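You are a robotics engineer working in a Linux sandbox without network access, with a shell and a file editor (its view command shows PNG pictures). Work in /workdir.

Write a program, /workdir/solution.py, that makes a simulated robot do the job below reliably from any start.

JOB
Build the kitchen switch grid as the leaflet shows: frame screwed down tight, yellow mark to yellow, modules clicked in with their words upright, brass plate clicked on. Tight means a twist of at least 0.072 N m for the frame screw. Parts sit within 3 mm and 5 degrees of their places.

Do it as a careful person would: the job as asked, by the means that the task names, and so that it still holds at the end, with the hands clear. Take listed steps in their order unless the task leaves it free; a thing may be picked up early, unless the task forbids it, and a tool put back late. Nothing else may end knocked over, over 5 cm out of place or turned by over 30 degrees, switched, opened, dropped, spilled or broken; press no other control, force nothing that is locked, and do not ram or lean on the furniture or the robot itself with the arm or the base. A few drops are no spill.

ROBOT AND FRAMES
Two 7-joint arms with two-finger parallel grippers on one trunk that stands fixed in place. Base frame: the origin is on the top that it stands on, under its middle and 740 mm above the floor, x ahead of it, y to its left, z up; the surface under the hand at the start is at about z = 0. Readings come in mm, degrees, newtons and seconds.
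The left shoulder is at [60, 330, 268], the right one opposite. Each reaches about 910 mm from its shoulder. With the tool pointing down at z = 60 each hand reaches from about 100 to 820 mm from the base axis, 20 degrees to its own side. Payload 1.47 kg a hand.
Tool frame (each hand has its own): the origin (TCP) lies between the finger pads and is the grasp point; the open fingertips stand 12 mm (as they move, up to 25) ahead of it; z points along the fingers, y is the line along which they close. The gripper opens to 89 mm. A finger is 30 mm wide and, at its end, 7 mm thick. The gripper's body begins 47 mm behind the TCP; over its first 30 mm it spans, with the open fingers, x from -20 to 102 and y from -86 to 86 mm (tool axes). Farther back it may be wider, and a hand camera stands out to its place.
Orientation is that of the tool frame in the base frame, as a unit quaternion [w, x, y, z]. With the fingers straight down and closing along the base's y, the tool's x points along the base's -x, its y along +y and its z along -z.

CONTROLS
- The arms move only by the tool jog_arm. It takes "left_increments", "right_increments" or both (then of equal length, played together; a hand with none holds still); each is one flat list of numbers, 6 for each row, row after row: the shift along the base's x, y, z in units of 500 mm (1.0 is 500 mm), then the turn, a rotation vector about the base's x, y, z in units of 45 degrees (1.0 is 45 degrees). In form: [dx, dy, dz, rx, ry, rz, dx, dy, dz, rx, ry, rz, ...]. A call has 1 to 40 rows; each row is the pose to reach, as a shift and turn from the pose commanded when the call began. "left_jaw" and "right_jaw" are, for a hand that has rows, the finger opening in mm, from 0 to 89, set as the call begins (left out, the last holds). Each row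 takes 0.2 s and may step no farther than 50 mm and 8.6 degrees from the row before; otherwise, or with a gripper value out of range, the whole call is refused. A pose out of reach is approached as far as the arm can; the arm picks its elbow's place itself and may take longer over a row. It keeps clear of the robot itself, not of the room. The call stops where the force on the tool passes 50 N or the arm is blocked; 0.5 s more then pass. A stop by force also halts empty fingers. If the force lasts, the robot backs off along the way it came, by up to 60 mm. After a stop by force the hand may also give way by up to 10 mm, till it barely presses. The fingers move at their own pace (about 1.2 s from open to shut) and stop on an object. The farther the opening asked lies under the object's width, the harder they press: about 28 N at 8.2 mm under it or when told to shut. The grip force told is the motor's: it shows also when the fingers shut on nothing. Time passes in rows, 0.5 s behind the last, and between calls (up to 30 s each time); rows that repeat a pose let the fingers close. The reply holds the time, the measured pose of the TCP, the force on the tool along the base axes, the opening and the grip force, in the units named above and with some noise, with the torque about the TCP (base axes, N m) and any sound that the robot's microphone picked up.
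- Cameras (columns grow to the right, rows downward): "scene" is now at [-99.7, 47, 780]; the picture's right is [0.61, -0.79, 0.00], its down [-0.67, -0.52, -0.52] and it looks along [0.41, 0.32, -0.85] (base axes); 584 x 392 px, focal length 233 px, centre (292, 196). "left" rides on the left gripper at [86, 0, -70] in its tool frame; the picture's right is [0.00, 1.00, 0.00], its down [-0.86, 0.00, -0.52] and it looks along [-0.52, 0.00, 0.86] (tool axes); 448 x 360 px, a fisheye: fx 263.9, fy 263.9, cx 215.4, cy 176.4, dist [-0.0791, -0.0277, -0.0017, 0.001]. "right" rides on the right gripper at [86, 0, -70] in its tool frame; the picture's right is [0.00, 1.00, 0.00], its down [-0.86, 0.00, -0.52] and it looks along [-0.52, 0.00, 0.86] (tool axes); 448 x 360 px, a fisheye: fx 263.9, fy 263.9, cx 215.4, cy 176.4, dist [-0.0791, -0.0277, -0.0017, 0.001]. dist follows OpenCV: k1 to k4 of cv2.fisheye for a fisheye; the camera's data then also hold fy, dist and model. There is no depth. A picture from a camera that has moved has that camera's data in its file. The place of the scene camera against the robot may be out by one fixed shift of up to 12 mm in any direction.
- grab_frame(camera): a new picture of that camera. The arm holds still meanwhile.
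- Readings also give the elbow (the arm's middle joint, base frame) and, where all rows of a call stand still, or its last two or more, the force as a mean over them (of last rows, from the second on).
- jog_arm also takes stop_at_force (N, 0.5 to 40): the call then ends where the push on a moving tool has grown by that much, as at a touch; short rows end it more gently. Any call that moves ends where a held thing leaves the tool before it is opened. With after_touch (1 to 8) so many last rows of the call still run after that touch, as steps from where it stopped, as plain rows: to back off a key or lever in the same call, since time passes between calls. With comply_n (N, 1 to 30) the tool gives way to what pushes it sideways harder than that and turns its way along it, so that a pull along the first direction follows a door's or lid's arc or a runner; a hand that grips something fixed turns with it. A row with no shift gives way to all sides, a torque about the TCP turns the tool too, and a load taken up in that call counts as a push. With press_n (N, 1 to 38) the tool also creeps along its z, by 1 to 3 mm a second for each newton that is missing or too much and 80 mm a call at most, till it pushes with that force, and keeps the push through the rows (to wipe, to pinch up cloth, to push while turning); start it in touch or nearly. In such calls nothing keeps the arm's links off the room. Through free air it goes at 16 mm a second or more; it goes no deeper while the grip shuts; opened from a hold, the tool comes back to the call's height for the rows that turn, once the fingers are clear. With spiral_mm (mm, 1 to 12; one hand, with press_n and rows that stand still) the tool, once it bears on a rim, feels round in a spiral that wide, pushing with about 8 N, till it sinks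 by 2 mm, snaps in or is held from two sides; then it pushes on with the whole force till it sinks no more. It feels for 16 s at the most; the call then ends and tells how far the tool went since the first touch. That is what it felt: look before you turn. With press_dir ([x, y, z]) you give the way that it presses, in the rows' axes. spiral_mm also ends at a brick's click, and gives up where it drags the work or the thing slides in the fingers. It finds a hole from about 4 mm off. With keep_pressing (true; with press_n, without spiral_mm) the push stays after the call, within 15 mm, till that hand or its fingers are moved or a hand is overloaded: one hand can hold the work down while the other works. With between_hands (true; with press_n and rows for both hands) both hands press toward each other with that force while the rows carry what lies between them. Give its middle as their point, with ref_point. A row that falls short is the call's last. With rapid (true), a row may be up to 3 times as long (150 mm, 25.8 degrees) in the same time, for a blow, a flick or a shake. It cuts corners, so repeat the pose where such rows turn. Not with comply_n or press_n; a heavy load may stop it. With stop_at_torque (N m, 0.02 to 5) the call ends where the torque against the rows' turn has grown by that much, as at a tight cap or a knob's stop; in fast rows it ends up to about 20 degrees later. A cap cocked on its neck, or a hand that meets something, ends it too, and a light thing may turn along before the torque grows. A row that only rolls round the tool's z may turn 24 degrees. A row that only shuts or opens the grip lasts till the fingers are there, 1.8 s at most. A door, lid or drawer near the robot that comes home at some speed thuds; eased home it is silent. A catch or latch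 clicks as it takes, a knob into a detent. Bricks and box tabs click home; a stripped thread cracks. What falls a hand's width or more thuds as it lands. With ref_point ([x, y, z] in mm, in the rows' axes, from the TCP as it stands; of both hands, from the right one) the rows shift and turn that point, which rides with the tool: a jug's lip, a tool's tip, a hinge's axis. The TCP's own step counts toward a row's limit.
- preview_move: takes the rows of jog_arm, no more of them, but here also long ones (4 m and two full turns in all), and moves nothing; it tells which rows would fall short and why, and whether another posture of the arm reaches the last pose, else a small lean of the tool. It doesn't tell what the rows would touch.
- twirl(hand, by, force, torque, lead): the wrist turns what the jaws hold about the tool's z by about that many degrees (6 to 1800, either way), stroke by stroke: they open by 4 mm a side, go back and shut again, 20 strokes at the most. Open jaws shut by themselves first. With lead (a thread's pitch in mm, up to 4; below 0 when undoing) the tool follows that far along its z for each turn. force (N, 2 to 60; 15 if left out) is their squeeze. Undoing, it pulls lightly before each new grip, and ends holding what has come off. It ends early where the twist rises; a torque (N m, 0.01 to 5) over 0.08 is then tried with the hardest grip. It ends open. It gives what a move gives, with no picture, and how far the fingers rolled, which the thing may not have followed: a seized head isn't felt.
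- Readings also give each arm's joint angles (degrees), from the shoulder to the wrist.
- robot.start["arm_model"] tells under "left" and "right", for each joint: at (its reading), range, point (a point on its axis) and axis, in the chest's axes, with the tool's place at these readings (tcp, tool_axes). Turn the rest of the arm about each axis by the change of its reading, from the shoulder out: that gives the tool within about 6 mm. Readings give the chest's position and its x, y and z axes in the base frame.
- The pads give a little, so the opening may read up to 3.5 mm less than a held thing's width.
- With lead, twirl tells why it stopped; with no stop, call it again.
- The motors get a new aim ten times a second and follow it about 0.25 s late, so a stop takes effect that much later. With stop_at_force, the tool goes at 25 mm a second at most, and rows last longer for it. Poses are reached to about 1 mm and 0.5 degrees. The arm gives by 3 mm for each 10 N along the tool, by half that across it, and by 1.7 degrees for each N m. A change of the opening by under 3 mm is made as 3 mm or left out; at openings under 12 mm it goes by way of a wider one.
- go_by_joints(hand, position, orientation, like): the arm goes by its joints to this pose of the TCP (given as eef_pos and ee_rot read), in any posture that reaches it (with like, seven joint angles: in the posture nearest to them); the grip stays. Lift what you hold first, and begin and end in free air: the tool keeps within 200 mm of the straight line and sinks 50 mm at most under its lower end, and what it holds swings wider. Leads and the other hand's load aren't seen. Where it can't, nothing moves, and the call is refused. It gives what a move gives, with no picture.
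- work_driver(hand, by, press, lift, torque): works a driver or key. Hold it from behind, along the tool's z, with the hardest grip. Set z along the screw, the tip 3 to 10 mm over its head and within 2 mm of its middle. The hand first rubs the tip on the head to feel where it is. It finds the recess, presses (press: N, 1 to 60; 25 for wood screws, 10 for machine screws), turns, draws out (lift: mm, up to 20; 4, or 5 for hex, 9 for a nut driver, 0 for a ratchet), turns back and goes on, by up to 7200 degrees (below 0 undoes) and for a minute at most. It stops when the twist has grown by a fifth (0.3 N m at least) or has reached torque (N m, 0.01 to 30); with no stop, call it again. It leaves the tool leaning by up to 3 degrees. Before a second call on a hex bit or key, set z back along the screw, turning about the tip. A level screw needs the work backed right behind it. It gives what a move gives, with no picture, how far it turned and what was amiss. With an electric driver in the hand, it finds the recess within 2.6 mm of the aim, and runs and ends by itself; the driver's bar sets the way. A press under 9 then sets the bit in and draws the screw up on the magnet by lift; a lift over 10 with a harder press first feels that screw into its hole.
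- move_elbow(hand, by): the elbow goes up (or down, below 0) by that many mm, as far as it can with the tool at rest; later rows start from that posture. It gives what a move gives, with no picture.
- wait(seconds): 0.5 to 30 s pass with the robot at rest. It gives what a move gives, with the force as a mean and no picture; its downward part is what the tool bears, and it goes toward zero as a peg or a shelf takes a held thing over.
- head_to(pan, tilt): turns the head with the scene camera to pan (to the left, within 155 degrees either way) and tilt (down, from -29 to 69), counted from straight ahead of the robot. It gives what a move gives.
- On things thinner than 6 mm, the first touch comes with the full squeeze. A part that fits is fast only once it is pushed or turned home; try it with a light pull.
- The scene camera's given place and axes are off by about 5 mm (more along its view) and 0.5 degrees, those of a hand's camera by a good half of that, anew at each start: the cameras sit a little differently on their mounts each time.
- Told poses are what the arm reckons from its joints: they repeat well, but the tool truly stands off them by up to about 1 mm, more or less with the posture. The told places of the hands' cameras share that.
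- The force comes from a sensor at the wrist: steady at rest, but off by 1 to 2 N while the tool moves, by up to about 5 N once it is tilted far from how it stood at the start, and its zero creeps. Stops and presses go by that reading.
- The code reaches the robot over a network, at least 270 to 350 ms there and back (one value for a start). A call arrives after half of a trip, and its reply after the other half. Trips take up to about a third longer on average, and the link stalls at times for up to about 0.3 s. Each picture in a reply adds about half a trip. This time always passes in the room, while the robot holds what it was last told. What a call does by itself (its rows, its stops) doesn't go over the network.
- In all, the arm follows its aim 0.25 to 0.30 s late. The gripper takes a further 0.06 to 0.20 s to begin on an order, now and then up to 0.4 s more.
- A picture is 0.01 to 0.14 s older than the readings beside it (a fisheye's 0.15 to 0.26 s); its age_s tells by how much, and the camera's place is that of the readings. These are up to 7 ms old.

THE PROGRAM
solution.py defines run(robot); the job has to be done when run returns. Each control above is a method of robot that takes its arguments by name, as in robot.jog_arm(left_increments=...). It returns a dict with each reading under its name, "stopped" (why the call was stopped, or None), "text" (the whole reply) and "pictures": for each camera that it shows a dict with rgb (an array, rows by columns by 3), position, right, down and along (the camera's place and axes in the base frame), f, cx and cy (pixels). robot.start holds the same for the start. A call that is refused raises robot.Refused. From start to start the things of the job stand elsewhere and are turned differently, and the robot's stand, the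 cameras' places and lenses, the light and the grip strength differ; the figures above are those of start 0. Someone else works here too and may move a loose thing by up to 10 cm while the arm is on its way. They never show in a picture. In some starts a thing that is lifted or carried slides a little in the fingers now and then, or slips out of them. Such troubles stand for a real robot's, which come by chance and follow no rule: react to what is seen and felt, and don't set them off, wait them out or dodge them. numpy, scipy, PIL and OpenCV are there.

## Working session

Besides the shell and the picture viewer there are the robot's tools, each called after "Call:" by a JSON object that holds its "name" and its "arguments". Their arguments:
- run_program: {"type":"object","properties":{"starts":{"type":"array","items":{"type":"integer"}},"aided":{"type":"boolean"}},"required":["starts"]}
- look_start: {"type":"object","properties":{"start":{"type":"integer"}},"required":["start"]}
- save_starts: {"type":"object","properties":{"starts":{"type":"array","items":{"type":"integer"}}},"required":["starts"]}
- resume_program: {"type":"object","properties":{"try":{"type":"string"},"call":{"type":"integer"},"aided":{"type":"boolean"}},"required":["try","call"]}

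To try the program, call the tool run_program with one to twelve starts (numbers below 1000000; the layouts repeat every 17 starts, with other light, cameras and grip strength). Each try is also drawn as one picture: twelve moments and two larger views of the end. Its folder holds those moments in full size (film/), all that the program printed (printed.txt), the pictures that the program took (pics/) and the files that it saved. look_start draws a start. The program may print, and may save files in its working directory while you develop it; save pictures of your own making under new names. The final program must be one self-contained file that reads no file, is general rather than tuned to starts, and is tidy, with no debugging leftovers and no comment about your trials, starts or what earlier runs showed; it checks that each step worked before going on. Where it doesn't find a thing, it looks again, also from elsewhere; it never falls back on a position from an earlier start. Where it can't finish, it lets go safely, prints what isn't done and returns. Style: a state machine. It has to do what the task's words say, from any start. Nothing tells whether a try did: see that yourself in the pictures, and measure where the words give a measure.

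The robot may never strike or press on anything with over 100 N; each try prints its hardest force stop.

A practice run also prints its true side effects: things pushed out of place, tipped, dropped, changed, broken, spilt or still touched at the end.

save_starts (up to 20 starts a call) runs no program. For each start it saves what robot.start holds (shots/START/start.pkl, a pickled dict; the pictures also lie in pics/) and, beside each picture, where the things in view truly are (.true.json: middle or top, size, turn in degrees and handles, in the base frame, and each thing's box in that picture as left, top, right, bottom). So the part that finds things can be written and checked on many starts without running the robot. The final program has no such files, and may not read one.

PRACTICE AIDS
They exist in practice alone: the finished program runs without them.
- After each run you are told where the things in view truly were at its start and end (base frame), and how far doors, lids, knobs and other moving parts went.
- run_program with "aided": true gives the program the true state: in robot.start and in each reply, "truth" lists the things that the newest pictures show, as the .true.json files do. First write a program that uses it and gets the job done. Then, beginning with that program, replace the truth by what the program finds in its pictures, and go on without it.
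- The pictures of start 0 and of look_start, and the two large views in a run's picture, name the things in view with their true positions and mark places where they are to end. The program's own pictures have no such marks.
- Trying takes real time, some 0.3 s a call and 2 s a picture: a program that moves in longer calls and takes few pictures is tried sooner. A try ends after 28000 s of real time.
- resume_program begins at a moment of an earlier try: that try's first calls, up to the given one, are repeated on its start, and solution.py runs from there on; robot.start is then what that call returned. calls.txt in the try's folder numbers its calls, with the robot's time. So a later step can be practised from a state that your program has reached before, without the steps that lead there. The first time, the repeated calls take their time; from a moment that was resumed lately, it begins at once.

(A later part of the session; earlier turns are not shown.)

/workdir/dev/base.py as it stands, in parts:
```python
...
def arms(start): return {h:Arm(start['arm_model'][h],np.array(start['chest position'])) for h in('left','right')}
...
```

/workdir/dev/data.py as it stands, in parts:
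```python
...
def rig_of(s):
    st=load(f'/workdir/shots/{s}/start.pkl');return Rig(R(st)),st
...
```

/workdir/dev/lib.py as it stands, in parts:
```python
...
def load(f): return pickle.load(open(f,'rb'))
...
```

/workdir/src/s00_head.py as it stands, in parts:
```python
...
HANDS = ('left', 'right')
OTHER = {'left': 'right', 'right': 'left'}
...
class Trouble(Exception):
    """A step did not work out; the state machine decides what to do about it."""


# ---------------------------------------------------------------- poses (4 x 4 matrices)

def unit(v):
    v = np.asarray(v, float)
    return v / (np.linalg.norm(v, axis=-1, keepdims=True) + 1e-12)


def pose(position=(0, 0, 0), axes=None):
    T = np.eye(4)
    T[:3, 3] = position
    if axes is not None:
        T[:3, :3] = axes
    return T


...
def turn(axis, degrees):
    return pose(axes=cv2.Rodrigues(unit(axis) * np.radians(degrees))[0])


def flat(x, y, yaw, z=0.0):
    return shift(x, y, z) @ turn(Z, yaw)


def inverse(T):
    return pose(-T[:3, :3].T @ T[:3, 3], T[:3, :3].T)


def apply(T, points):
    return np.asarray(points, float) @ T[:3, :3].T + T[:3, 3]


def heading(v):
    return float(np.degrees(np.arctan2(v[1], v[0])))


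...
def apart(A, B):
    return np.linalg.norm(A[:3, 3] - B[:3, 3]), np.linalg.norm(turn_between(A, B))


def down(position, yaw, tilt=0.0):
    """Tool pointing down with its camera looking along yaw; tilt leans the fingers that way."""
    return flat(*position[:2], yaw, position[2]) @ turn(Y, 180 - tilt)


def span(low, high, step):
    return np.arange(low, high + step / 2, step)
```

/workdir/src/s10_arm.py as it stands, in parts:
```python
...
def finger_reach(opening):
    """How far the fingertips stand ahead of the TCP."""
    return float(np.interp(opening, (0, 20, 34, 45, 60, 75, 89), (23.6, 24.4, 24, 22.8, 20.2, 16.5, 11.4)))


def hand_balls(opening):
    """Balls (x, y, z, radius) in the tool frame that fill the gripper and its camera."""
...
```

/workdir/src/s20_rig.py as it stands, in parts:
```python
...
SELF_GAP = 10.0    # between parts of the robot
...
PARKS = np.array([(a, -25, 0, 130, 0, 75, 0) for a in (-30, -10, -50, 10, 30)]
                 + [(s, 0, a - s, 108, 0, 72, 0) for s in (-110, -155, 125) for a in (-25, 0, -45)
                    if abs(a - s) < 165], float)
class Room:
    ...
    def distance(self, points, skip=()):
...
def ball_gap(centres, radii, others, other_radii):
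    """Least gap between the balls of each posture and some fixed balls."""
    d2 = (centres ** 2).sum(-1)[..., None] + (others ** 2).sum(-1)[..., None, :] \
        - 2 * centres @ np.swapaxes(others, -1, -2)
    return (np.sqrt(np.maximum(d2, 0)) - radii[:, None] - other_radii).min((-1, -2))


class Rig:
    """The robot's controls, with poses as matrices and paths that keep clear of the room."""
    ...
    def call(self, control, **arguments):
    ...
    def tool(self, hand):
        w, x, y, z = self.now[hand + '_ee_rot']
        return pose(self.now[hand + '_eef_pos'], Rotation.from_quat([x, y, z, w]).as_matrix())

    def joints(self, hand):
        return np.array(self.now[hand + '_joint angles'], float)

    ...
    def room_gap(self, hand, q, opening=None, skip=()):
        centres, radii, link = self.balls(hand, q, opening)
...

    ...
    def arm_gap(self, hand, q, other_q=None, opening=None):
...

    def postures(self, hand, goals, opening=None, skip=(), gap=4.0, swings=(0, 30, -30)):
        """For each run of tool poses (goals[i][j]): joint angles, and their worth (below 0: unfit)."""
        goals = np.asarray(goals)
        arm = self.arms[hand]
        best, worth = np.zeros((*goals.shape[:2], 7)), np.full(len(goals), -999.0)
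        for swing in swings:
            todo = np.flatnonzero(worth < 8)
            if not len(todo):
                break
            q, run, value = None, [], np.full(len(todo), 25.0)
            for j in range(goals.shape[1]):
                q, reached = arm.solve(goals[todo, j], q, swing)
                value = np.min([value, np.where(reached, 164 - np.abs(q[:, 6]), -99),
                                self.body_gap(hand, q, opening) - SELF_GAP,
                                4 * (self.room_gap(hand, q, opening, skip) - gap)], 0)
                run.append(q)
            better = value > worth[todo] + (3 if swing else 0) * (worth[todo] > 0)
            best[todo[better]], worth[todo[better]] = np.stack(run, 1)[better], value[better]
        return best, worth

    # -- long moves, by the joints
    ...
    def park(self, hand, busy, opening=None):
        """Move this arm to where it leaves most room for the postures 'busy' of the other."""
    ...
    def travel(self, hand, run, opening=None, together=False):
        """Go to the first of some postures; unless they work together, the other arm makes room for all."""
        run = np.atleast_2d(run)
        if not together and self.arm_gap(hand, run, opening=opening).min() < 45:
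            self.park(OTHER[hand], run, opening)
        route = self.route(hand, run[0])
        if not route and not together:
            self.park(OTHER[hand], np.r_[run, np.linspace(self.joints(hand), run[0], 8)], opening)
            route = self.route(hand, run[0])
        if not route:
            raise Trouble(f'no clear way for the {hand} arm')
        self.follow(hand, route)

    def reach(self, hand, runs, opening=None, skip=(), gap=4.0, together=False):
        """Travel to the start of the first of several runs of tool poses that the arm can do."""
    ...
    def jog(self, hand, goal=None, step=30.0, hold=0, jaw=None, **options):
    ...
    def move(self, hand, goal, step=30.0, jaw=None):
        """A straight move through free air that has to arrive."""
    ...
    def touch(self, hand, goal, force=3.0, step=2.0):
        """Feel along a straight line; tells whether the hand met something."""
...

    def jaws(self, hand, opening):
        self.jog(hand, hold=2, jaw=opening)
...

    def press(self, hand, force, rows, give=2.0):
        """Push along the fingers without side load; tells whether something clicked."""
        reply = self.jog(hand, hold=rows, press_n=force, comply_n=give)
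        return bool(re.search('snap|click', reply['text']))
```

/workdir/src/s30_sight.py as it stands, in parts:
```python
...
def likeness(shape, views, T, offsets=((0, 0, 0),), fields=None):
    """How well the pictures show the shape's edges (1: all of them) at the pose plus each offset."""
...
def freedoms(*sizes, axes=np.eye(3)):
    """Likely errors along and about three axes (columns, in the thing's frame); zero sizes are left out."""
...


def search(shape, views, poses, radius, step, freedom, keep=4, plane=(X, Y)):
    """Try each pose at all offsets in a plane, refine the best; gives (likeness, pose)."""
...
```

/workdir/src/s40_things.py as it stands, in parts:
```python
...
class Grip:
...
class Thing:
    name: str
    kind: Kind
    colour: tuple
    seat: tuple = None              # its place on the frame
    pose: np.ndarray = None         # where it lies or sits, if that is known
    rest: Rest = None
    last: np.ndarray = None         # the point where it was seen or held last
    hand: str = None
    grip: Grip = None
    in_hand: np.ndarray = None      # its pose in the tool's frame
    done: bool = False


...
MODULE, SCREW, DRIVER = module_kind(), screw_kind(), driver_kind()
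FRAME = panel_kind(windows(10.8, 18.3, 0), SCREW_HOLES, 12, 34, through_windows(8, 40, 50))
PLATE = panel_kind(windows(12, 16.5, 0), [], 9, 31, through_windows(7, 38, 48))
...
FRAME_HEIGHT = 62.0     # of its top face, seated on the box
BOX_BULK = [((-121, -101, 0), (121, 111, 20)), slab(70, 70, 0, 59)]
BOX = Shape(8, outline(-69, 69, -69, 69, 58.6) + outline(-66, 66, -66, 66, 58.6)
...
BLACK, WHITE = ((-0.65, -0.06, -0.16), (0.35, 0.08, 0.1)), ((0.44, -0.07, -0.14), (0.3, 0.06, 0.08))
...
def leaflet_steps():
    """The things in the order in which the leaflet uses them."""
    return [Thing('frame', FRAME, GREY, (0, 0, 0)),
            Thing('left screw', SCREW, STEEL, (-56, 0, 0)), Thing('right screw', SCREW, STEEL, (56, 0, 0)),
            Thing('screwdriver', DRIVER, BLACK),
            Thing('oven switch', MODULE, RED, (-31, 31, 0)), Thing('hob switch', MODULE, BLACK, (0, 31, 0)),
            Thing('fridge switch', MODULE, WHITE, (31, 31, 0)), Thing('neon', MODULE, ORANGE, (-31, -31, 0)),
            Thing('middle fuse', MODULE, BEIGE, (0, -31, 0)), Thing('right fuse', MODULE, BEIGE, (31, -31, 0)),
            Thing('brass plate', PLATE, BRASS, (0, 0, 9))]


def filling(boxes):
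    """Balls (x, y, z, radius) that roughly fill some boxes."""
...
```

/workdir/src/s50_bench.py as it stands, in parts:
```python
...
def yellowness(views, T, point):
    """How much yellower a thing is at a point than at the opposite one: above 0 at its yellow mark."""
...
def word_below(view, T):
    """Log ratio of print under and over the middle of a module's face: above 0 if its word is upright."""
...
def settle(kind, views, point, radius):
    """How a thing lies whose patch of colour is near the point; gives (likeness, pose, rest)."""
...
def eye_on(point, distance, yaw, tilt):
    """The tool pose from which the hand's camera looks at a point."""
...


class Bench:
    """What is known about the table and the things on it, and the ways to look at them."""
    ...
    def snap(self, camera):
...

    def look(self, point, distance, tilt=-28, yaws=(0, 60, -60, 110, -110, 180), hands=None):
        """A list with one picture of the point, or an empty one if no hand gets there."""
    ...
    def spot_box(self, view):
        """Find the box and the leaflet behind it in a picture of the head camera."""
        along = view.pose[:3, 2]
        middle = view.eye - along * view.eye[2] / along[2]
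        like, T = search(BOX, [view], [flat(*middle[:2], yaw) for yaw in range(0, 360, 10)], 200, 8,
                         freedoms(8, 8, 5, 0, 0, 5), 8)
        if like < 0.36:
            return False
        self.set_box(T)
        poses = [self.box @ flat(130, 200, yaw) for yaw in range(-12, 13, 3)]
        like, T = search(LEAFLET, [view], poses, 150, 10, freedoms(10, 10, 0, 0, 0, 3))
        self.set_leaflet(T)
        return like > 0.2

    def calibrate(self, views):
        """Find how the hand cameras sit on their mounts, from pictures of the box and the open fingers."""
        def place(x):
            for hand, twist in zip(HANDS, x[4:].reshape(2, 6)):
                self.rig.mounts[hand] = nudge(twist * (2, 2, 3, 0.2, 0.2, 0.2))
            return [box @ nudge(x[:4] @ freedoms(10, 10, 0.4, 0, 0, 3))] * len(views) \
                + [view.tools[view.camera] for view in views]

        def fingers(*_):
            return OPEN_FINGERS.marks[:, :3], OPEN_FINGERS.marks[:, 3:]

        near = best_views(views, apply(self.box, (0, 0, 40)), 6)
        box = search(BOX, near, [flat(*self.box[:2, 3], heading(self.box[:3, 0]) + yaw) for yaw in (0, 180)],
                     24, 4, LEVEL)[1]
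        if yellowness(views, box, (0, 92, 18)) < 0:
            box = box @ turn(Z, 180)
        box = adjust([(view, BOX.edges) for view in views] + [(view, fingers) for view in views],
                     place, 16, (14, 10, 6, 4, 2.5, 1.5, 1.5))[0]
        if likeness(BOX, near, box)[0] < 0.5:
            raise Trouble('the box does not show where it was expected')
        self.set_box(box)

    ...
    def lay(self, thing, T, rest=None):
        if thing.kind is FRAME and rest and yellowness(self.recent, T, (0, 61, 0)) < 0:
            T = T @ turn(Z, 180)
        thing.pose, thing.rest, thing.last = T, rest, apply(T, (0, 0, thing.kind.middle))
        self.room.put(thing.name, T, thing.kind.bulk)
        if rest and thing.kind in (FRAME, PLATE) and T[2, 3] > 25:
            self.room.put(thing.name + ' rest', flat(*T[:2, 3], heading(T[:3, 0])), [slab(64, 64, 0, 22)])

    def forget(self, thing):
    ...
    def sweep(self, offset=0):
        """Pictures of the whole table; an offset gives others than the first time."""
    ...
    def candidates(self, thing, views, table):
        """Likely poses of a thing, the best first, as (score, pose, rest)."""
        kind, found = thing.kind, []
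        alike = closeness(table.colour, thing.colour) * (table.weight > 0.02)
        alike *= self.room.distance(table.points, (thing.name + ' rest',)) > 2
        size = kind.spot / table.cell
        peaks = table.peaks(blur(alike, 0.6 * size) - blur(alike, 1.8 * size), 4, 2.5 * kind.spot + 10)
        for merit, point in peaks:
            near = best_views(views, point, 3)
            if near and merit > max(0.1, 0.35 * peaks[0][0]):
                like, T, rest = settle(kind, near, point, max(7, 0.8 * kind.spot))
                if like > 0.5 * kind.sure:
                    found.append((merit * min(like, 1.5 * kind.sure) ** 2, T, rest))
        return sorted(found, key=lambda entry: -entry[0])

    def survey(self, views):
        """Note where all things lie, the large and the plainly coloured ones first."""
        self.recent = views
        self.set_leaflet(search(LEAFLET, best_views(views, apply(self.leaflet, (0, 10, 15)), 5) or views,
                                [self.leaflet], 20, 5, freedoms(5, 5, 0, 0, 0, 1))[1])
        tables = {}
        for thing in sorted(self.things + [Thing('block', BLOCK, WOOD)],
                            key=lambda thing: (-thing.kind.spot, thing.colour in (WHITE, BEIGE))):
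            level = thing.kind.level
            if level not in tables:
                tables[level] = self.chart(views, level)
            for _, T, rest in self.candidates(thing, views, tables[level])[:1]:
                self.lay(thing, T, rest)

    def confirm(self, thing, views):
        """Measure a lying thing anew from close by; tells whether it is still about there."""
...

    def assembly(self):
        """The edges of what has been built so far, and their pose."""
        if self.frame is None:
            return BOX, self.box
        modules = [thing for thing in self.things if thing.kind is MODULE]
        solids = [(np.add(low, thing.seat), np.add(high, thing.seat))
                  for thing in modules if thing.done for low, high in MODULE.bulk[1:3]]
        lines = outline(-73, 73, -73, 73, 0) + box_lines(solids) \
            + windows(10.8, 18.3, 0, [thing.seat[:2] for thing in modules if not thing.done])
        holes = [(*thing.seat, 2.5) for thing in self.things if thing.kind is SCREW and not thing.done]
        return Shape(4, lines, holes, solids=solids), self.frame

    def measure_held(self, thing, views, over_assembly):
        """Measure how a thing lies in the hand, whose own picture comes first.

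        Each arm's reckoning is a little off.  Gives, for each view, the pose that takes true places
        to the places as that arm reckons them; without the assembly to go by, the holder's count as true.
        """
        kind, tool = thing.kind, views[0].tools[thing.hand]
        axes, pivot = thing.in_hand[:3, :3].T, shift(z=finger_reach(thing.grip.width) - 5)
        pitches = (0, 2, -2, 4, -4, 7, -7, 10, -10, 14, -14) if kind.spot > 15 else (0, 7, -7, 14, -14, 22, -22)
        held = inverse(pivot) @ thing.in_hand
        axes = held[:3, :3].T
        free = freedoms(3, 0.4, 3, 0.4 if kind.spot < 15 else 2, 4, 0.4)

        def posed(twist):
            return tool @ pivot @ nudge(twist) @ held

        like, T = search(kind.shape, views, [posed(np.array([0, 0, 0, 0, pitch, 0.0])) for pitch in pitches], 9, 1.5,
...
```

```bash
cd /workdir && python3 - <<'EOF'
p='src/s50_bench.py';s=open(p).read()
s=s.replace('''        if thing.kind is FRAME and rest and yellowness(self.recent, T, (0, 61, 0)) < 0:
            T = T @ turn(Z, 180)
        thing.pose,''','''        thing.pose,''')
s=s.replace('''                if like > 0.5 * kind.sure:
                    found.append((merit * min(like, 1.5 * kind.sure) ** 2, T, rest))''','''                if kind is FRAME and yellowness(views, T, FRAME_MARK) < 0:
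                    T = T @ turn(Z, 180)
                if like > 0.5 * kind.sure:
                    found.append((merit * min(like, 1.5 * kind.sure) ** 2, T, rest))''')
s=s.replace("        self.recent = views\n        self.set_leaflet","        self.set_leaflet").replace("                self.recent = views\n","")
s=s.replace('''        self.recent = views
        if views:
            like, T, rest = settle(thing.kind, views, thing.last, 9)
            if like > thing.kind.sure:
                self.lay(thing, T, rest)
                return True
        self.forget(thing)
        return False
''','''        like, T, rest = settle(thing.kind, views, thing.last, 9) if views else (0, None, None)
        if like < thing.kind.sure:
            self.forget(thing)
            return False
        if rest.period == 180 and apart(T, thing.pose)[1] > 90:
            T = T @ turn(Z, 180)
        if thing.kind is FRAME and yellowness(views, T, FRAME_MARK) < -0.2 \\
                or thing.kind is MODULE and T[2, 2] > 0.9 and word_below(views[0], T) < 0:
            T = T @ turn(Z, 180)
        self.lay(thing, T, rest)
        return True
''')
s=s.replace("yellowness(views, box, (0, 92, 18))","yellowness(views, box, BOX_MARK)")
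s=s.replace('''    def assembly(self):''','''    def seats(self, kind, seat):
        """The poses in which a thing of this kind is at its seat."""
        base = self.box @ shift(z=FRAME_HEIGHT) if self.frame is None else self.frame
        yaws = {FRAME: (0,), MODULE: (0,), PLATE: (0, 180)}.get(kind, range(0, 360, 30))
        return [base @ flat(*seat[:2], yaw, seat[2]) for yaw in yaws]

    def assembly(self):''')
s=s.replace('''        axes, pivot = thing.in_hand[:3, :3].T, shift(z=finger_reach(thing.grip.width) - 5)
''','''        pivot = shift(z=finger_reach(thing.grip.width) - 5)
''')
open(p,'w').write(s)
p='src/s40_things.py';s=open(p).read()
s=s.replace("BOX_BULK =","BOX_MARK, FRAME_MARK = (0, 92, 18), (0, 61, 0)\nBOX_BULK =")
s=s.replace("Thing('screwdriver', DRIVER, BLACK)","Thing('screwdriver', DRIVER, BLACK, (0, 0, 0))")
open(p,'w').write(s)
p='src/s20_rig.py';s=open(p).read()
s=s.replace('''            self.park(OTHER[hand], run, opening)
        route =''','''            self.park(OTHER[hand], run, opening)
            if self.arm_gap(hand, run, opening=opening).min() < SELF_GAP:
                raise Trouble(f'the other arm cannot make room for the {hand} one')
        route =''')
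s=s.replace('''        reply = self.jog(hand, hold=rows, press_n=force, comply_n=give)
        return bool(re.search('snap|click', reply['text']))
''','''        reply = self.jog(hand, hold=rows, press_n=force, comply_n=give)
        return bool(re.search('snap|click', reply['text']))

    def ease(self, hand):
        """Take the load off a hand that presses, without moving what it holds."""
        for _ in range(3):
            if np.linalg.norm(self.now[hand + '_force']) < 5:
                return
            self.press(hand, 1, 3, give=1)

    def over(self, hand, goal):
        """How far the tool stands above a pose."""
        return self.tool(hand)[2, 3] - goal[2, 3]
''')
open(p,'w').write(s)
EOF
cat > src/s60_hands.py <<'EOF'


# ---------------------------------------------------------------- picking up, passing and putting down

HOVER = 75.0       # how far back along the fingers a hand stands to look before it takes a thing
MEETINGS = [flat(x, y, yaw, z) for z in (150, 200, 260) for yaw in (0, 25, -25, 50, -50)
            for x, y in ((280, 0), (360, 0), (300, 100), (300, -100), (220, 0))]


def approach(tool):
    return [tool @ shift(z=-back) for back in (HOVER, 25, 0)]


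def hands_gap(tool, opening, other_tool, other_opening):
    a, b = hand_balls(opening), hand_balls(other_opening)
    return ball_gap(apply(tool, a[:, :3]), a[:, 3], apply(other_tool, b[:, :3]), b[:, 3])


class Hands:
    """Plans and makes the grips that bring a thing from the table into the hand that fits it."""

    def __init__(self, rig, bench):
        self.rig, self.bench = rig, bench

    # -- planning

    def options(self, thing, T, grips, hands=HANDS):
        """The grips that a hand can make on a thing at pose T, the easiest first: (hand, grip, postures)."""
        found = []
        for hand, opening in itertools.product(hands, sorted({grip.opening for grip in grips})):
            group = [grip for grip in grips if grip.opening == opening]
            runs, worths = self.rig.postures(hand, [approach(T @ grip.tool) for grip in group], opening,
                                             (thing.name, thing.name + ' rest'), gap=1.0, loaded=False)
            stretch = abs(np.linalg.norm(T[:3, 3] - self.rig.arms[hand].foot) - 380) / 100
            found += [(grip.cost + stretch + max(0, 14 - worth), hand, grip, run)
                      for grip, run, worth in zip(group, runs, worths) if worth > 0]
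        return [entry[1:] for entry in sorted(found, key=lambda entry: entry[0])]

    def can_fit(self, thing, hand, grip):
        runs = [[shift(z=z) @ seat @ grip.tool for z in (45, 0)] for seat in self.bench.seats(thing.kind, thing.seat)]
        return self.rig.postures(hand, runs, grip.width, self.bench.built(), loaded=False)[1].max() > 0

    def meeting(self, thing, giver, tool, width, takes):
        """How the other hand can take over from this grip: (its grip, the postures of both), or None."""
        rig, taker, balls = self.rig, OTHER[giver], filling(thing.kind.bulk)
        for take in takes:
            if min(hands_gap(tool, width, take.tool, opening) for opening in (take.width, take.opening)) < 0.5:
                continue
            up, across = -unit(tool[:3, 2] + take.tool[:3, 2]), unit(tool[:3, 2] - take.tool[:3, 2])
            level = turn(Z, 180 * (giver == 'left')) @ pose(axes=[np.cross(across, up), across, up]) \
                @ pose(-(tool[:3, 3] + take.tool[:3, 3]) / 2)
            poses = []
            for T in (spot @ level for spot in MEETINGS):
                centres = apply(T, balls[:, :3])
                if (np.minimum(rig.room.distance(centres, (thing.name,)), centres[:, 2]) - balls[:, 3]).min() > 45:
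                    poses.append(T)
            gives, worth = rig.postures(giver, [approach(T @ tool)[::-2] for T in poses], width, gap=25, loaded=False)
            comes, more = rig.postures(taker, [approach(T @ take.tool)[::2] for T in poses], take.opening, gap=25)
            worth = np.minimum(np.minimum(worth, more), 12)
            for i in np.argsort(-worth, kind='stable')[:10]:
                if worth[i] > 0 and rig.arm_gap(taker, comes[i, 0], gives[i, 0], take.opening)[0] > SELF_GAP:
                    return take, gives[i], comes[i]
        return None

    def takes(self, thing, hand):
        """The grips by which this hand may take the thing over for what comes next."""
        if thing.done:
            return [grip for _, grip, _ in self.options(thing, thing.home, thing.kind.rests[0].grips, (hand,))]
        return [grip for grip in thing.kind.holds if self.can_fit(thing, hand, grip)]

    def leads_on(self, thing, hand, grip):
        """Whether the job can go on from this grip without putting the thing down again."""
        if grip.use == 'fit':
            return self.can_fit(thing, hand, grip)
        return grip.use == 'pass' and (thing.done or bool(
            self.meeting(thing, hand, grip.tool, grip.width, self.takes(thing, OTHER[hand]))))

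    def ranked(self, thing, T, rest):
        """Grips on a lying thing, first those that lead on: (hand, grip, postures)."""
        later = []
        for hand, grip, run in self.options(thing, T, rest.grips):
            if self.leads_on(thing, hand, grip):
                yield hand, grip, run
            else:
                later.append((hand, Grip(grip.tool, grip.width, grip.opening, 'shift'), run))
        yield from later

    def free_poses(self, thing, rest):
        """Poses on the bare table where there is room around the thing and both hands reach it."""
        points = apply(self.bench.box, list(itertools.product(span(-300, 400, 25), span(-240, 120, 24), [10])))
        feet = np.array([np.linalg.norm(points - arm.foot, axis=1) for arm in self.rig.arms.values()])
        radius = np.abs(np.array(thing.kind.bulk) - (0, 0, thing.kind.middle)).max()
        merit = np.min([self.rig.room.distance(points, (thing.name,)) - radius, (feet.min(0) - 200) / 1.5,
                        (np.linalg.norm(points, axis=1) - 120) / 1.5, (700 - feet.max(0)) / 1.5], 0)
        middle = apply(rest.pose, (0, 0, thing.kind.middle))
        return [flat(*points[i, :2], yaw) @ shift(-middle[0], -middle[1]) @ rest.pose
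                for i in np.argsort(-merit)[:9:4] for yaw in (0, 45, -45, 90, -90, 135, -135, 180)]

    # -- doing

    def hold(self, thing, hand, grip):
        thing.hand, thing.grip, thing.in_hand = hand, grip, inverse(grip.tool)
        balls = filling(thing.kind.bulk)
        self.rig.load[hand] = np.c_[apply(thing.in_hand, balls[:, :3]), balls[:, 3]]
        self.bench.forget(thing)

    def holds(self, thing):
        return thing.hand is not None and self.rig.width(thing.hand) > max(2.0, thing.grip.width - 8)

    def let_go(self, thing, opening=None):
        hand, thing.hand = thing.hand, None
        self.rig.load[hand] = None
        self.rig.jaws(hand, opening or thing.grip.opening)

    def withdraw(self, hand, by=HOVER):
        self.rig.move(hand, self.rig.tool(hand) @ shift(z=-by), 20)

    def close_on(self, hand, grip, name):
        """Shut the fingers; if they do not hold what they should, open them and draw back."""
        width = self.rig.jaws(hand, 0)
        if width < 2 or abs(width - grip.width) > (6 if grip.use == 'shift' else 2):
            self.rig.jaws(hand, grip.opening)
            self.withdraw(hand)
            raise Trouble(f'the fingers close to {width:.1f} mm on the {name}')

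    def hover(self, thing):
        """Bring a hand over a lying thing, ready for the best grip that it can get to."""
        for hand, grip, run in itertools.islice(self.ranked(thing, thing.pose, thing.rest), 6):
            try:
                self.rig.travel(hand, run, grip.opening)
            except Trouble:
                continue
            self.rig.jaws(hand, grip.opening)
            return hand, grip
        raise Hemmed(f'no hand gets at the {thing.name}')

    def pick(self, thing):
        rig = self.rig
        for _ in range(3):
            hand, grip = self.hover(thing)
            planned = thing.pose
            if not self.bench.confirm(thing, [self.bench.snap(hand)]):
                raise Trouble(f'the {thing.name} is not where it was')
            if np.less(apart(planned, thing.pose), (20, 20)).all() and self.options(thing, thing.pose, [grip], (hand,)):
                break
        else:
            raise Trouble(f'the {thing.name} looks different each time')
        goal = thing.pose @ grip.tool
        if apart(planned, thing.pose)[0] > 3:
            rig.move(hand, goal @ shift(z=-HOVER))
        rig.move(hand, goal @ shift(z=-25))
        if thing.kind is SCREW:
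            rig.touch(hand, goal @ shift(z=3), 2, 1)
            rig.jog(hand, shift(z=0.4) @ rig.tool(hand))
        else:
            rig.touch(hand, goal)
        if rig.over(hand, goal) > 2.5:
            self.withdraw(hand)
            raise Trouble(f'the fingers land on something at the {thing.name}')
        self.close_on(hand, grip, thing.name)
        if thing.home is None:
            thing.home = thing.pose
        self.hold(thing, hand, grip)
        rig.move(hand, shift(z=25) @ goal @ shift(z=-45), 15)

    def hand_over(self, thing):
        rig, bench, giver, taker = self.rig, self.bench, thing.hand, OTHER[thing.hand]
        plan = self.meeting(thing, giver, inverse(thing.in_hand), thing.grip.width, self.takes(thing, taker))
        if not plan:
            raise Askew(f'the hands cannot pass the {thing.name}')
        take, gives, comes = plan
        rig.jaws(taker, take.opening)
        rig.travel(giver, gives)
        rig.travel(taker, comes, together=True)
        views = [bench.snap(giver), bench.snap(taker)]
        T = bench.measure_held(thing, views, False)[1] @ rig.tool(giver) @ thing.in_hand
        if hands_gap(inverse(thing.in_hand), thing.grip.width, take.tool, take.width) < -1:
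            raise Askew(f'the {thing.name} has slid in the fingers')
        goal = T @ take.tool
        rig.move(taker, goal @ shift(z=10 - HOVER))
        rig.touch(taker, goal, 4, 4)
        if apart(goal, rig.tool(taker))[0] > 2.5:
            self.withdraw(taker)
            raise Trouble(f'the fingers meet something at the {thing.name}')
        self.close_on(taker, take, thing.name)
        self.let_go(thing)
        self.hold(thing, taker, take)
        if thing.kind is MODULE and word_below(views[1], T) < 0:
            thing.in_hand = thing.in_hand @ turn(Z, 180)
        self.withdraw(giver)

    def put_down(self, thing, poses, rest):
        """Set a held thing down at the first of these poses that the hand reaches."""
        rig, hand = self.rig, thing.hand
        tools = [T @ inverse(thing.in_hand) for T in poses]
        i = rig.reach(hand, [[shift(z=25) @ T @ shift(z=-45), shift(z=15) @ T] for T in tools], thing.grip.opening,
                      (thing.name + ' rest',), gap=1.0)
        rig.move(hand, shift(z=15) @ tools[i])
        rig.touch(hand, shift(z=-6) @ tools[i], 2.5, 1.5)
        self.let_go(thing)
        self.bench.lay(thing, poses[i], rest)
        self.withdraw(hand)
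EOF
cat > src/s70_fit.py <<'EOF'


# ---------------------------------------------------------------- fitting the parts

TIGHT = 0.2        # N m; well over the 0.072 that is asked and far from harming the thread
PITCH = 0.7        # of the screws


class Fitter:
    """The steps of the leaflet, each for a thing that a hand holds end-on."""

    def __init__(self, rig, bench, hands):
        self.rig, self.bench, self.hands = rig, bench, hands

    def side_view(self, hand, point):
        """The other hand's picture of a point, taken across this hand's own line of sight."""
        other, own = OTHER[hand], heading(-self.rig.tool(hand)[:3, 0])
        self.rig.jaws(other, 89)
        runs = [[eye_on(point, distance, own + yaw, tilt)] for distance, tilt in ((250, 25), (300, 20), (340, 5))
                for yaw in (90, -90, 65, -65, 115, -115, 40, -40, 140, -140)]
        try:
            self.rig.reach(other, runs, gap=25, together=True)
        except Trouble:
            return []
        return [self.bench.snap(other)]

    def line_up(self, thing, seat, above):
        """Bring a held thing to hang right over its seat; gives the tool's pose that would seat it."""
        rig, bench, hand = self.rig, self.bench, thing.hand
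        outward = bench.box[:3, 3] - rig.arms[hand].foot
        seats = sorted(bench.seats(thing.kind, seat), key=lambda T: -outward @ (T @ inverse(thing.in_hand))[:3, 0])
        runs = [[shift(z=z) @ T @ inverse(thing.in_hand) for z in (above + 35, 0)] for T in seats]
        seat = seats[rig.reach(hand, runs, skip=bench.built())]
        goal = seat @ inverse(thing.in_hand)
        rig.move(hand, shift(z=above + 6) @ goal)
        for _ in range(3):
            views = [bench.snap(hand)] + self.side_view(hand, apply(seat, (0, 0, 15)))
            off = bench.measure_held(thing, views, True)[0]
            before, goal = goal, off @ seat @ inverse(thing.in_hand)
            if np.degrees(np.arccos(-goal[2, 2])) > 20:
                raise Askew(f'the {thing.name} sits askew in the fingers')
            rig.move(hand, shift(z=above) @ goal, 10)
            if np.less(apart(before, goal), (4, 3)).all():
                break
        return goal

    def feel_in(self, hand, goal, force, depth):
        """Lower the hand to a touch, and feel round if it is then more than 'depth' over the goal."""
        rig = self.rig
        rig.touch(hand, shift(z=-4) @ goal, min(force, 3), 1.5)
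        if rig.over(hand, goal) > depth:
            rig.jog(hand, hold=2, press_n=force, spiral_mm=3, press_dir=[0, 0, -1])
        if rig.over(hand, goal) > depth:
            rig.ease(hand)
            self.hands.withdraw(hand, 40)
            raise Trouble('the part does not go into its place')

    def click_home(self, hand, goal):
        """Press till it clicks, with all that the arm may give if need be."""
        rig = self.rig
        rig.press(hand, 5, 3)
        clicked = rig.press(hand, 38, 10, give=3) or rig.press(hand, 38, 10, give=1.5)
        for _ in range(0 if clicked else 3):
            reply = rig.jog(hand, rig.tool(hand) @ shift(z=1.2), hold=2, comply_n=2)
            clicked = bool(re.search('snap|click', reply['text']))
            if clicked or reply['stopped']:
                break
        rig.ease(hand)
        return clicked and rig.over(hand, goal) < 3

    def frame(self, thing):
        hand, bench = thing.hand, self.bench
        goal = self.line_up(thing, thing.seat, 20)
        self.feel_in(hand, goal, 6, 2)
        self.rig.ease(hand)
        self.hands.let_go(thing)
        self.hands.withdraw(hand, 110)
        views, seat = [bench.snap(hand)], bench.seats(FRAME, thing.seat)[0]
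        T = fit(FRAME.shape, views, seat, freedoms(2, 2, 1, 1, 1, 1), (6, 3, 2, 1.5))
        if likeness(FRAME.shape, views, T)[0] < FRAME.sure or not np.less(apart(T, seat), (3.5, 2)).all():
            raise Trouble('the frame does not sit on the box')
        bench.frame = flat(*T[:2, 3], heading(T[:3, 0]), seat[2, 3])
        bench.lay(thing, bench.frame)

    def screw(self, thing):
        """Feel the screw into its hole and run it down with the fingers."""
        rig, hand = self.rig, thing.hand
        goal = self.line_up(thing, thing.seat, 27)
        self.feel_in(hand, goal, 3, 8)
        rig.ease(hand)
        head = goal @ thing.in_hand
        upright = down(head[:3, 3] + (rig.over(hand, goal) + finger_reach(9) + 0.5) * Z, heading(-goal[:3, 0]))
        self.hands.let_go(thing, 15)
        rig.move(hand, upright, 3)
        for _ in range(3):
            reply = rig.call('twirl', hand=hand, by=900, force=15, lead=PITCH)
            rig.aim[hand] = rig.tool(hand)
            if reply['stopped'] or rig.over(hand, head) < finger_reach(9) + 1:
                break
        self.hands.withdraw(hand, 40)
        self.bench.lay(thing, head)

    def tighten(self, driver, screw):
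        rig, hand = self.rig, driver.hand
        for _ in range(3):
            goal = self.line_up(driver, np.add(screw.seat, (0, 0, 4)), 8)
            reply = rig.call('work_driver', hand=hand, by=2400, press=10, lift=4, torque=TIGHT)
            rig.aim[hand], low = rig.tool(hand), rig.over(hand, goal) < 2
            rig.move(hand, shift(z=30) @ rig.tool(hand), 10)
            if 'twist' in (reply['stopped'] or '') and low:
                return
        raise Trouble(f'the {screw.name} does not come tight')

    def module(self, thing):
        hand = thing.hand
        goal = self.line_up(thing, thing.seat, 28)
        self.feel_in(hand, goal, 8, 18)
        if not self.click_home(hand, goal):
            self.hands.withdraw(hand, 40)
            raise Trouble(f'the {thing.name} does not click in')
        self.hands.let_go(thing, 42)
        self.bench.lay(thing, self.bench.seats(MODULE, thing.seat)[0])
        self.hands.withdraw(hand)

    def plate(self, thing):
        """Let the plate down over the modules' heads."""
        hand = thing.hand
        goal = self.line_up(thing, thing.seat, 24)
        self.rig.touch(hand, goal, 3, 1)
        self.hands.let_go(thing, 44)
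        self.bench.lay(thing, goal @ thing.in_hand)
        self.hands.withdraw(hand, 40)

    def press_plate(self, thing):
        """Push on the plate's middle with shut fingers; rub it round first if it lies on the heads."""
        rig, frame = self.rig, self.bench.frame
        tips = apply(frame, (0, 0, thing.seat[2] + finger_reach(0)))
        hand = min(HANDS, key=lambda h: np.linalg.norm(rig.tool(h)[:3, 3] - tips))
        rig.jaws(hand, 0)
        goals = [down(tips, heading(frame[:3, 0]) + yaw) for yaw in (0, 180)]
        goal = goals[rig.reach(hand, [[shift(z=35) @ T, T] for T in goals], skip=self.bench.built())]
        rig.move(hand, shift(z=14) @ goal)
        rig.touch(hand, shift(z=-2) @ goal, 3, 1)
        rig.press(hand, 4, 3)
        for radius in (1.0, 2.0, 3.0):
            if rig.over(hand, goal) > 3.5:
                rig.rub(hand, radius, 5)
        clicked = rig.over(hand, goal) < 3.5 and self.click_home(hand, goal)
        rig.ease(hand)
        self.hands.withdraw(hand)
        if not clicked:
            raise Trouble('the plate does not click on')
EOF
cat > src/s80_job.py <<'EOF'


# ---------------------------------------------------------------- the state machine

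class State(Enum):
    FIND_BOX = auto()
    SURVEY = auto()
    NEXT = auto()
    FIND = auto()
    PICK = auto()
    HAND_OVER = auto()
    SHIFT = auto()
    FIT = auto()
    PRESS_PLATE = auto()
    PUT_BACK = auto()
    RECOVER = auto()
    GIVE_UP = auto()
    CLEAR = auto()
    END = auto()


MOST_TROUBLES = 8      # in one step of the leaflet


class Job:
    """Each state is a method that does its part, checks it and names the next state."""

    def __init__(self, robot):
        self.rig = Rig(robot)
        self.things = leaflet_steps()
        self.bench = Bench(self.rig, self.things)
        self.hands = Hands(self.rig, self.bench)
        self.fitter = Fitter(self.rig, self.bench, self.hands)
        self.thing = self.trouble = None
        self.troubles, self.surveyed, self.tight = 0, False, []

    def run(self, state=State.FIND_BOX):
        while state is not State.END:
            try:
                state = getattr(self, state.name.lower())()
            except Trouble as trouble:
                print(f'{state.name}: {trouble}')
                self.trouble, self.troubles = trouble, self.troubles + 1
                state = {State.GIVE_UP: State.CLEAR, State.CLEAR: State.END}.get(
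                    state, State.RECOVER if self.troubles < MOST_TROUBLES else State.GIVE_UP)
        self.report()

    def report(self):
        undone = [f'{thing.name} not fitted' for thing in self.things if not thing.done and thing.kind is not DRIVER]
        undone += [f'{thing.name} not tight' for thing in self.things if thing.kind is SCREW and thing not in self.tight]
        undone += [f'{thing.name} not put back' for thing in self.things if thing.kind is DRIVER and self.astray(thing)]
        print('Not done: ' + ', '.join(undone) if undone else 'The switch grid is built.')

    @staticmethod
    def astray(tool):
        if tool.home is None or tool.pose is None:
            return tool.home is not None
        return np.linalg.norm(tool.pose[:3, 3] - tool.home[:3, 3]) > 25 or tool.pose[:3, 2] @ tool.home[:3, 2] < 0.96

    def find_box(self):
        for pan, tilt in ((None, None), (0, 58), (35, 58), (-35, 58), (0, 40)):
            if pan is not None:
                self.rig.call('head_to', pan=pan, tilt=tilt)
            if self.bench.spot_box(self.bench.snap('scene')):
                return State.SURVEY
        raise Trouble('the box and the leaflet are not in sight')

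    def survey(self):
        bench, views = self.bench, []
        for hand in HANDS:
            self.rig.jaws(hand, 89)
            ahead = heading(bench.box[:3, 3] - self.rig.arms[hand].foot)
            for yaw, tilt in ((-110, 0), (-30, -5), (40, 5), (110, -10)):
                views += bench.look(apply(bench.box, (0, 0, 45)), 215, tilt, (ahead + yaw, ahead + 0.7 * yaw), (hand,))
        views += bench.sweep()
        bench.calibrate(views)
        bench.survey(views)
        self.surveyed = True
        return State.NEXT

    def next(self):
        """Choose what to do from how the first unfinished thing lies or is held."""
        thing = next((thing for thing in self.things
                      if not thing.done or thing.kind is DRIVER and self.astray(thing)), None)
        if thing is not self.thing:
            self.thing, self.troubles = thing, 0
        if thing is None:
            return State.CLEAR
        if thing.hand is None:
            if thing.pose is not None and thing.rest is None:
                return State.PRESS_PLATE
            return State.FIND if thing.pose is None else State.PICK
        if thing.grip.use == 'shift':
            return State.SHIFT
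        if thing.grip.use == 'pass':
            return State.PUT_BACK if thing.done else State.HAND_OVER
        return State.HAND_OVER if thing.done else State.FIT

    def find(self):
        self.bench.find(self.thing)
        return State.PICK

    def pick(self):
        self.hands.pick(self.thing)
        return State.NEXT

    def hand_over(self):
        self.hands.hand_over(self.thing)
        return State.NEXT

    def shift(self):
        """Put the thing where it is easy to take."""
        thing = self.thing
        rest = thing.kind.rests[-1] if thing.kind in (FRAME, PLATE) else thing.rest
        self.hands.put_down(thing, self.hands.free_poses(thing, rest), rest)
        return State.PICK

    def fit(self):
        thing, fitter = self.thing, self.fitter
        if thing.kind is PLATE:
            fitter.plate(thing)
            return State.PRESS_PLATE
        if thing.kind is DRIVER:
            for screw in self.things:
                if screw.kind is SCREW and screw not in self.tight:
                    fitter.tighten(thing, screw)
                    self.tight.append(screw)
        else:
            {FRAME: fitter.frame, SCREW: fitter.screw, MODULE: fitter.module}[thing.kind](thing)
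        thing.done = True
        return State.NEXT

    def press_plate(self):
        self.fitter.press_plate(self.thing)
        self.thing.done = True
        return State.NEXT

    def put_back(self):
        self.hands.put_down(self.thing, [self.thing.home], self.thing.kind.rests[0])
        return State.NEXT

    def recover(self):
        """Get the hands free, and see whether the thing is still in them."""
        rig, thing = self.rig, self.thing
        if not self.surveyed:
            return State.FIND_BOX
        rig.call('wait', seconds=0.5)
        if thing.hand and not self.hands.holds(thing):
            thing.last = apply(rig.tool(thing.hand) @ thing.in_hand, (0, 0, thing.kind.middle))
            self.hands.let_go(thing)
        for hand in HANDS:
            rig.ease(hand)
            rig.aim[hand] = rig.tool(hand)
            if min(rig.room_gap(hand, None)[0], rig.arm_gap(hand, None)[0]) < 12:
                rig.jog(hand, rig.tool(hand) @ shift(z=-45), 15)
        if thing.hand and isinstance(self.trouble, Askew) and thing.grip.use == 'pass':
            return State.SHIFT
        return State.NEXT

    def give_up(self):
        """Put down what is held."""
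        thing = self.thing
        if thing and self.hands.holds(thing):
            if thing.kind is DRIVER and thing.grip.use == 'fit':
                thing.done = True
                self.hands.hand_over(thing)
            rest = thing.rest
            self.hands.put_down(thing, [thing.home] + self.hands.free_poses(thing, rest), rest)
        return State.CLEAR

    def clear(self):
        for hand in HANDS:
            self.rig.park(hand, self.rig.joints(OTHER[hand]))
        return State.END


def run(robot):
    Job(robot).run()
EOF
python3 - <<'EOF'
p='/workdir/src/s00_head.py';s=open(p).read()
s=s.replace('''about it."""
''','''about it."""


class Askew(Trouble):
    """A thing lies so badly in the fingers that it has to be taken anew."""


class Hemmed(Trouble):
    """No grip is possible where a thing lies."""
''')
open(p,'w').write(s)
p='/workdir/src/s40_things.py';s=open(p).read()
s=s.replace("    hand: str = None\n","    home: np.ndarray = None         # where it was first picked up\n    hand: str = None\n")
open(p,'w').write(s)
p='/workdir/src/s50_bench.py';s=open(p).read()
s=s.replace('''    def seats(self''','''    def built(self):
        """The names of what belongs to the assembly."""
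        return ['box'] + [thing.name for thing in self.things if thing.pose is not None and thing.rest is None]

    def seats(self''')
open(p,'w').write(s)
p='/workdir/src/s20_rig.py';s=open(p).read()
s=s.replace('''    def postures(self, hand, goals, opening=None, skip=(), gap=4.0, swings=(0, 30, -30)):''','''    def postures(self, hand, goals, opening=None, skip=(), gap=4.0, loaded=True):''')
s=s.replace('''        arm = self.arms[hand]
        best, worth''','''        arm, load = self.arms[hand], self.load[hand]
        self.load[hand] = load if loaded else None
        best, worth''').replace("for swing in swings:","for swing in (0, 30, -30):").replace('''value[better]
        return best, worth''','''value[better]
        self.load[hand] = load
        return best, worth''')
s=s.replace('''    def ease(self''','''    def rub(self, hand, radius, force):
        """Go once round a level circle while pressing."""
        angles = np.radians(span(0, 360, 30))
        rows = np.zeros((len(angles) + 2, 6))
        rows[:-2, :2] = radius / 500 * np.c_[np.cos(angles), np.sin(angles)]
        self.call('jog_arm', **{hand + '_increments': rows.ravel().tolist()}, press_n=force)
        self.aim[hand] = self.tool(hand)

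    def ease(self''')
open(p,'w').write(s)
EOF
cd dev && cat > c15.py <<'EOF'
from c14 import *
def world(s):
    rig,st=rig_of(s);b=Bench(rig,leaflet_steps());w=load(f'w{s}.pk');b.box=w['box'];b.room.boxes=w['room'];rig.mounts.update(w['mounts'])
    for t,(T,r) in zip(b.things,w['things']):
        if T is not None: b.lay(t,T,t.kind.rests[r])
    return rig,b,Hands(rig,b)
def desc(t,g):
    T=t.pose@g.tool;return f"{g.use}{g.width:.0f}/{g.opening} lean{np.degrees(np.arccos(-T[2,2])):.0f}"
if __name__=='__main__':
  for s in map(int,sys.argv[1:]):
    t0=time.process_time();rig,b,H=world(s);out=str(s)
    for t in b.things:
        if t.pose is None: continue
        r=None
        for hand,g,run in itertools.islice(H.ranked(t,t.pose,t.rest),8):
            gap=max(rig.arm_gap(hand,run,q,g.opening).min() for q in PARKS)
            if gap>SELF_GAP: r=(hand,g,gap);break
        if r is None: out+=f' | {t.name} NONE {t.last[:2].round()}'
        elif g.use=='shift' or g.cost>2.5 or gap<30: out+=f' | {t.name} {hand[0]} {desc(t,g)} {gap:.0f}'
        if t.kind is not DRIVER: b.forget(t)
    print(out,round(time.process_time()-t0),flush=True)
EOF
export OMP_NUM_THREADS=1 OPENBLAS_NUM_THREADS=1; (python3 c15.py 0 1 2 3 4 5 6 7 8 > o1.txt 2>&1 &) ; python3 c15.py 9 10 11 12 13 14 15 16 > o2.txt 2>&1; sleep 20; cat o1.txt o2.txt
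```

```text
0 9
1 | screwdriver r pass32/55 lean15 478 | neon l pass36/52 lean15 32 8
2 | oven switch l shift42/56 lean0 234 | right fuse r pass36/52 lean15 473 8
3 | screwdriver r pass32/55 lean15 464 | oven switch l pass36/52 lean15 10 9
4 | frame r fit40/50 lean0 25 | oven switch r pass36/52 lean15 465 | neon r pass36/44 lean0 477 | middle fuse l pass36/52 lean15 241 9
5 | oven switch r pass36/44 lean0 441 | neon l shift42/56 lean15 184 8
6 | right screw NONE [ 110. -292.] | middle fuse l pass36/44 lean0 394 | right fuse r pass36/44 lean0 489 8
7 | neon r pass36/52 lean30 475 | middle fuse r shift38/54 lean0 479 8
8 | frame l fit40/50 lean10 458 | middle fuse l shift38/54 lean0 465 | brass plate r fit38/48 lean10 478 9
9 | right screw l shift24/36 lean45 145 | oven switch l pass36/52 lean30 24 | fridge switch l pass36/52 lean15 28 | middle fuse r shift38/54 lean0 124 8
10 | middle fuse l pass36/52 lean0 28 8
11 | fridge switch l pass36/52 lean0 25 | middle fuse r shift38/54 lean15 445 7
12 | oven switch NONE [ 398. -200.] | hob switch NONE [215. -17.] | right fuse r pass36/52 lean15 468 8
13 | hob switch r shift42/56 lean15 480 | middle fuse r shift42/56 lean0 432 | right fuse l pass36/52 lean15 67 8
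14 | oven switch l pass36/52 lean0 22 8
15 | fridge switch l shift38/54 lean15 227 | middle fuse l shift42/56 lean0 462 8
16 | left screw l shift24/36 lean0 135 | screwdriver r pass32/55 lean15 468 | hob switch r pass36/44 lean0 493 | neon r pass36/52 lean15 463 8
```

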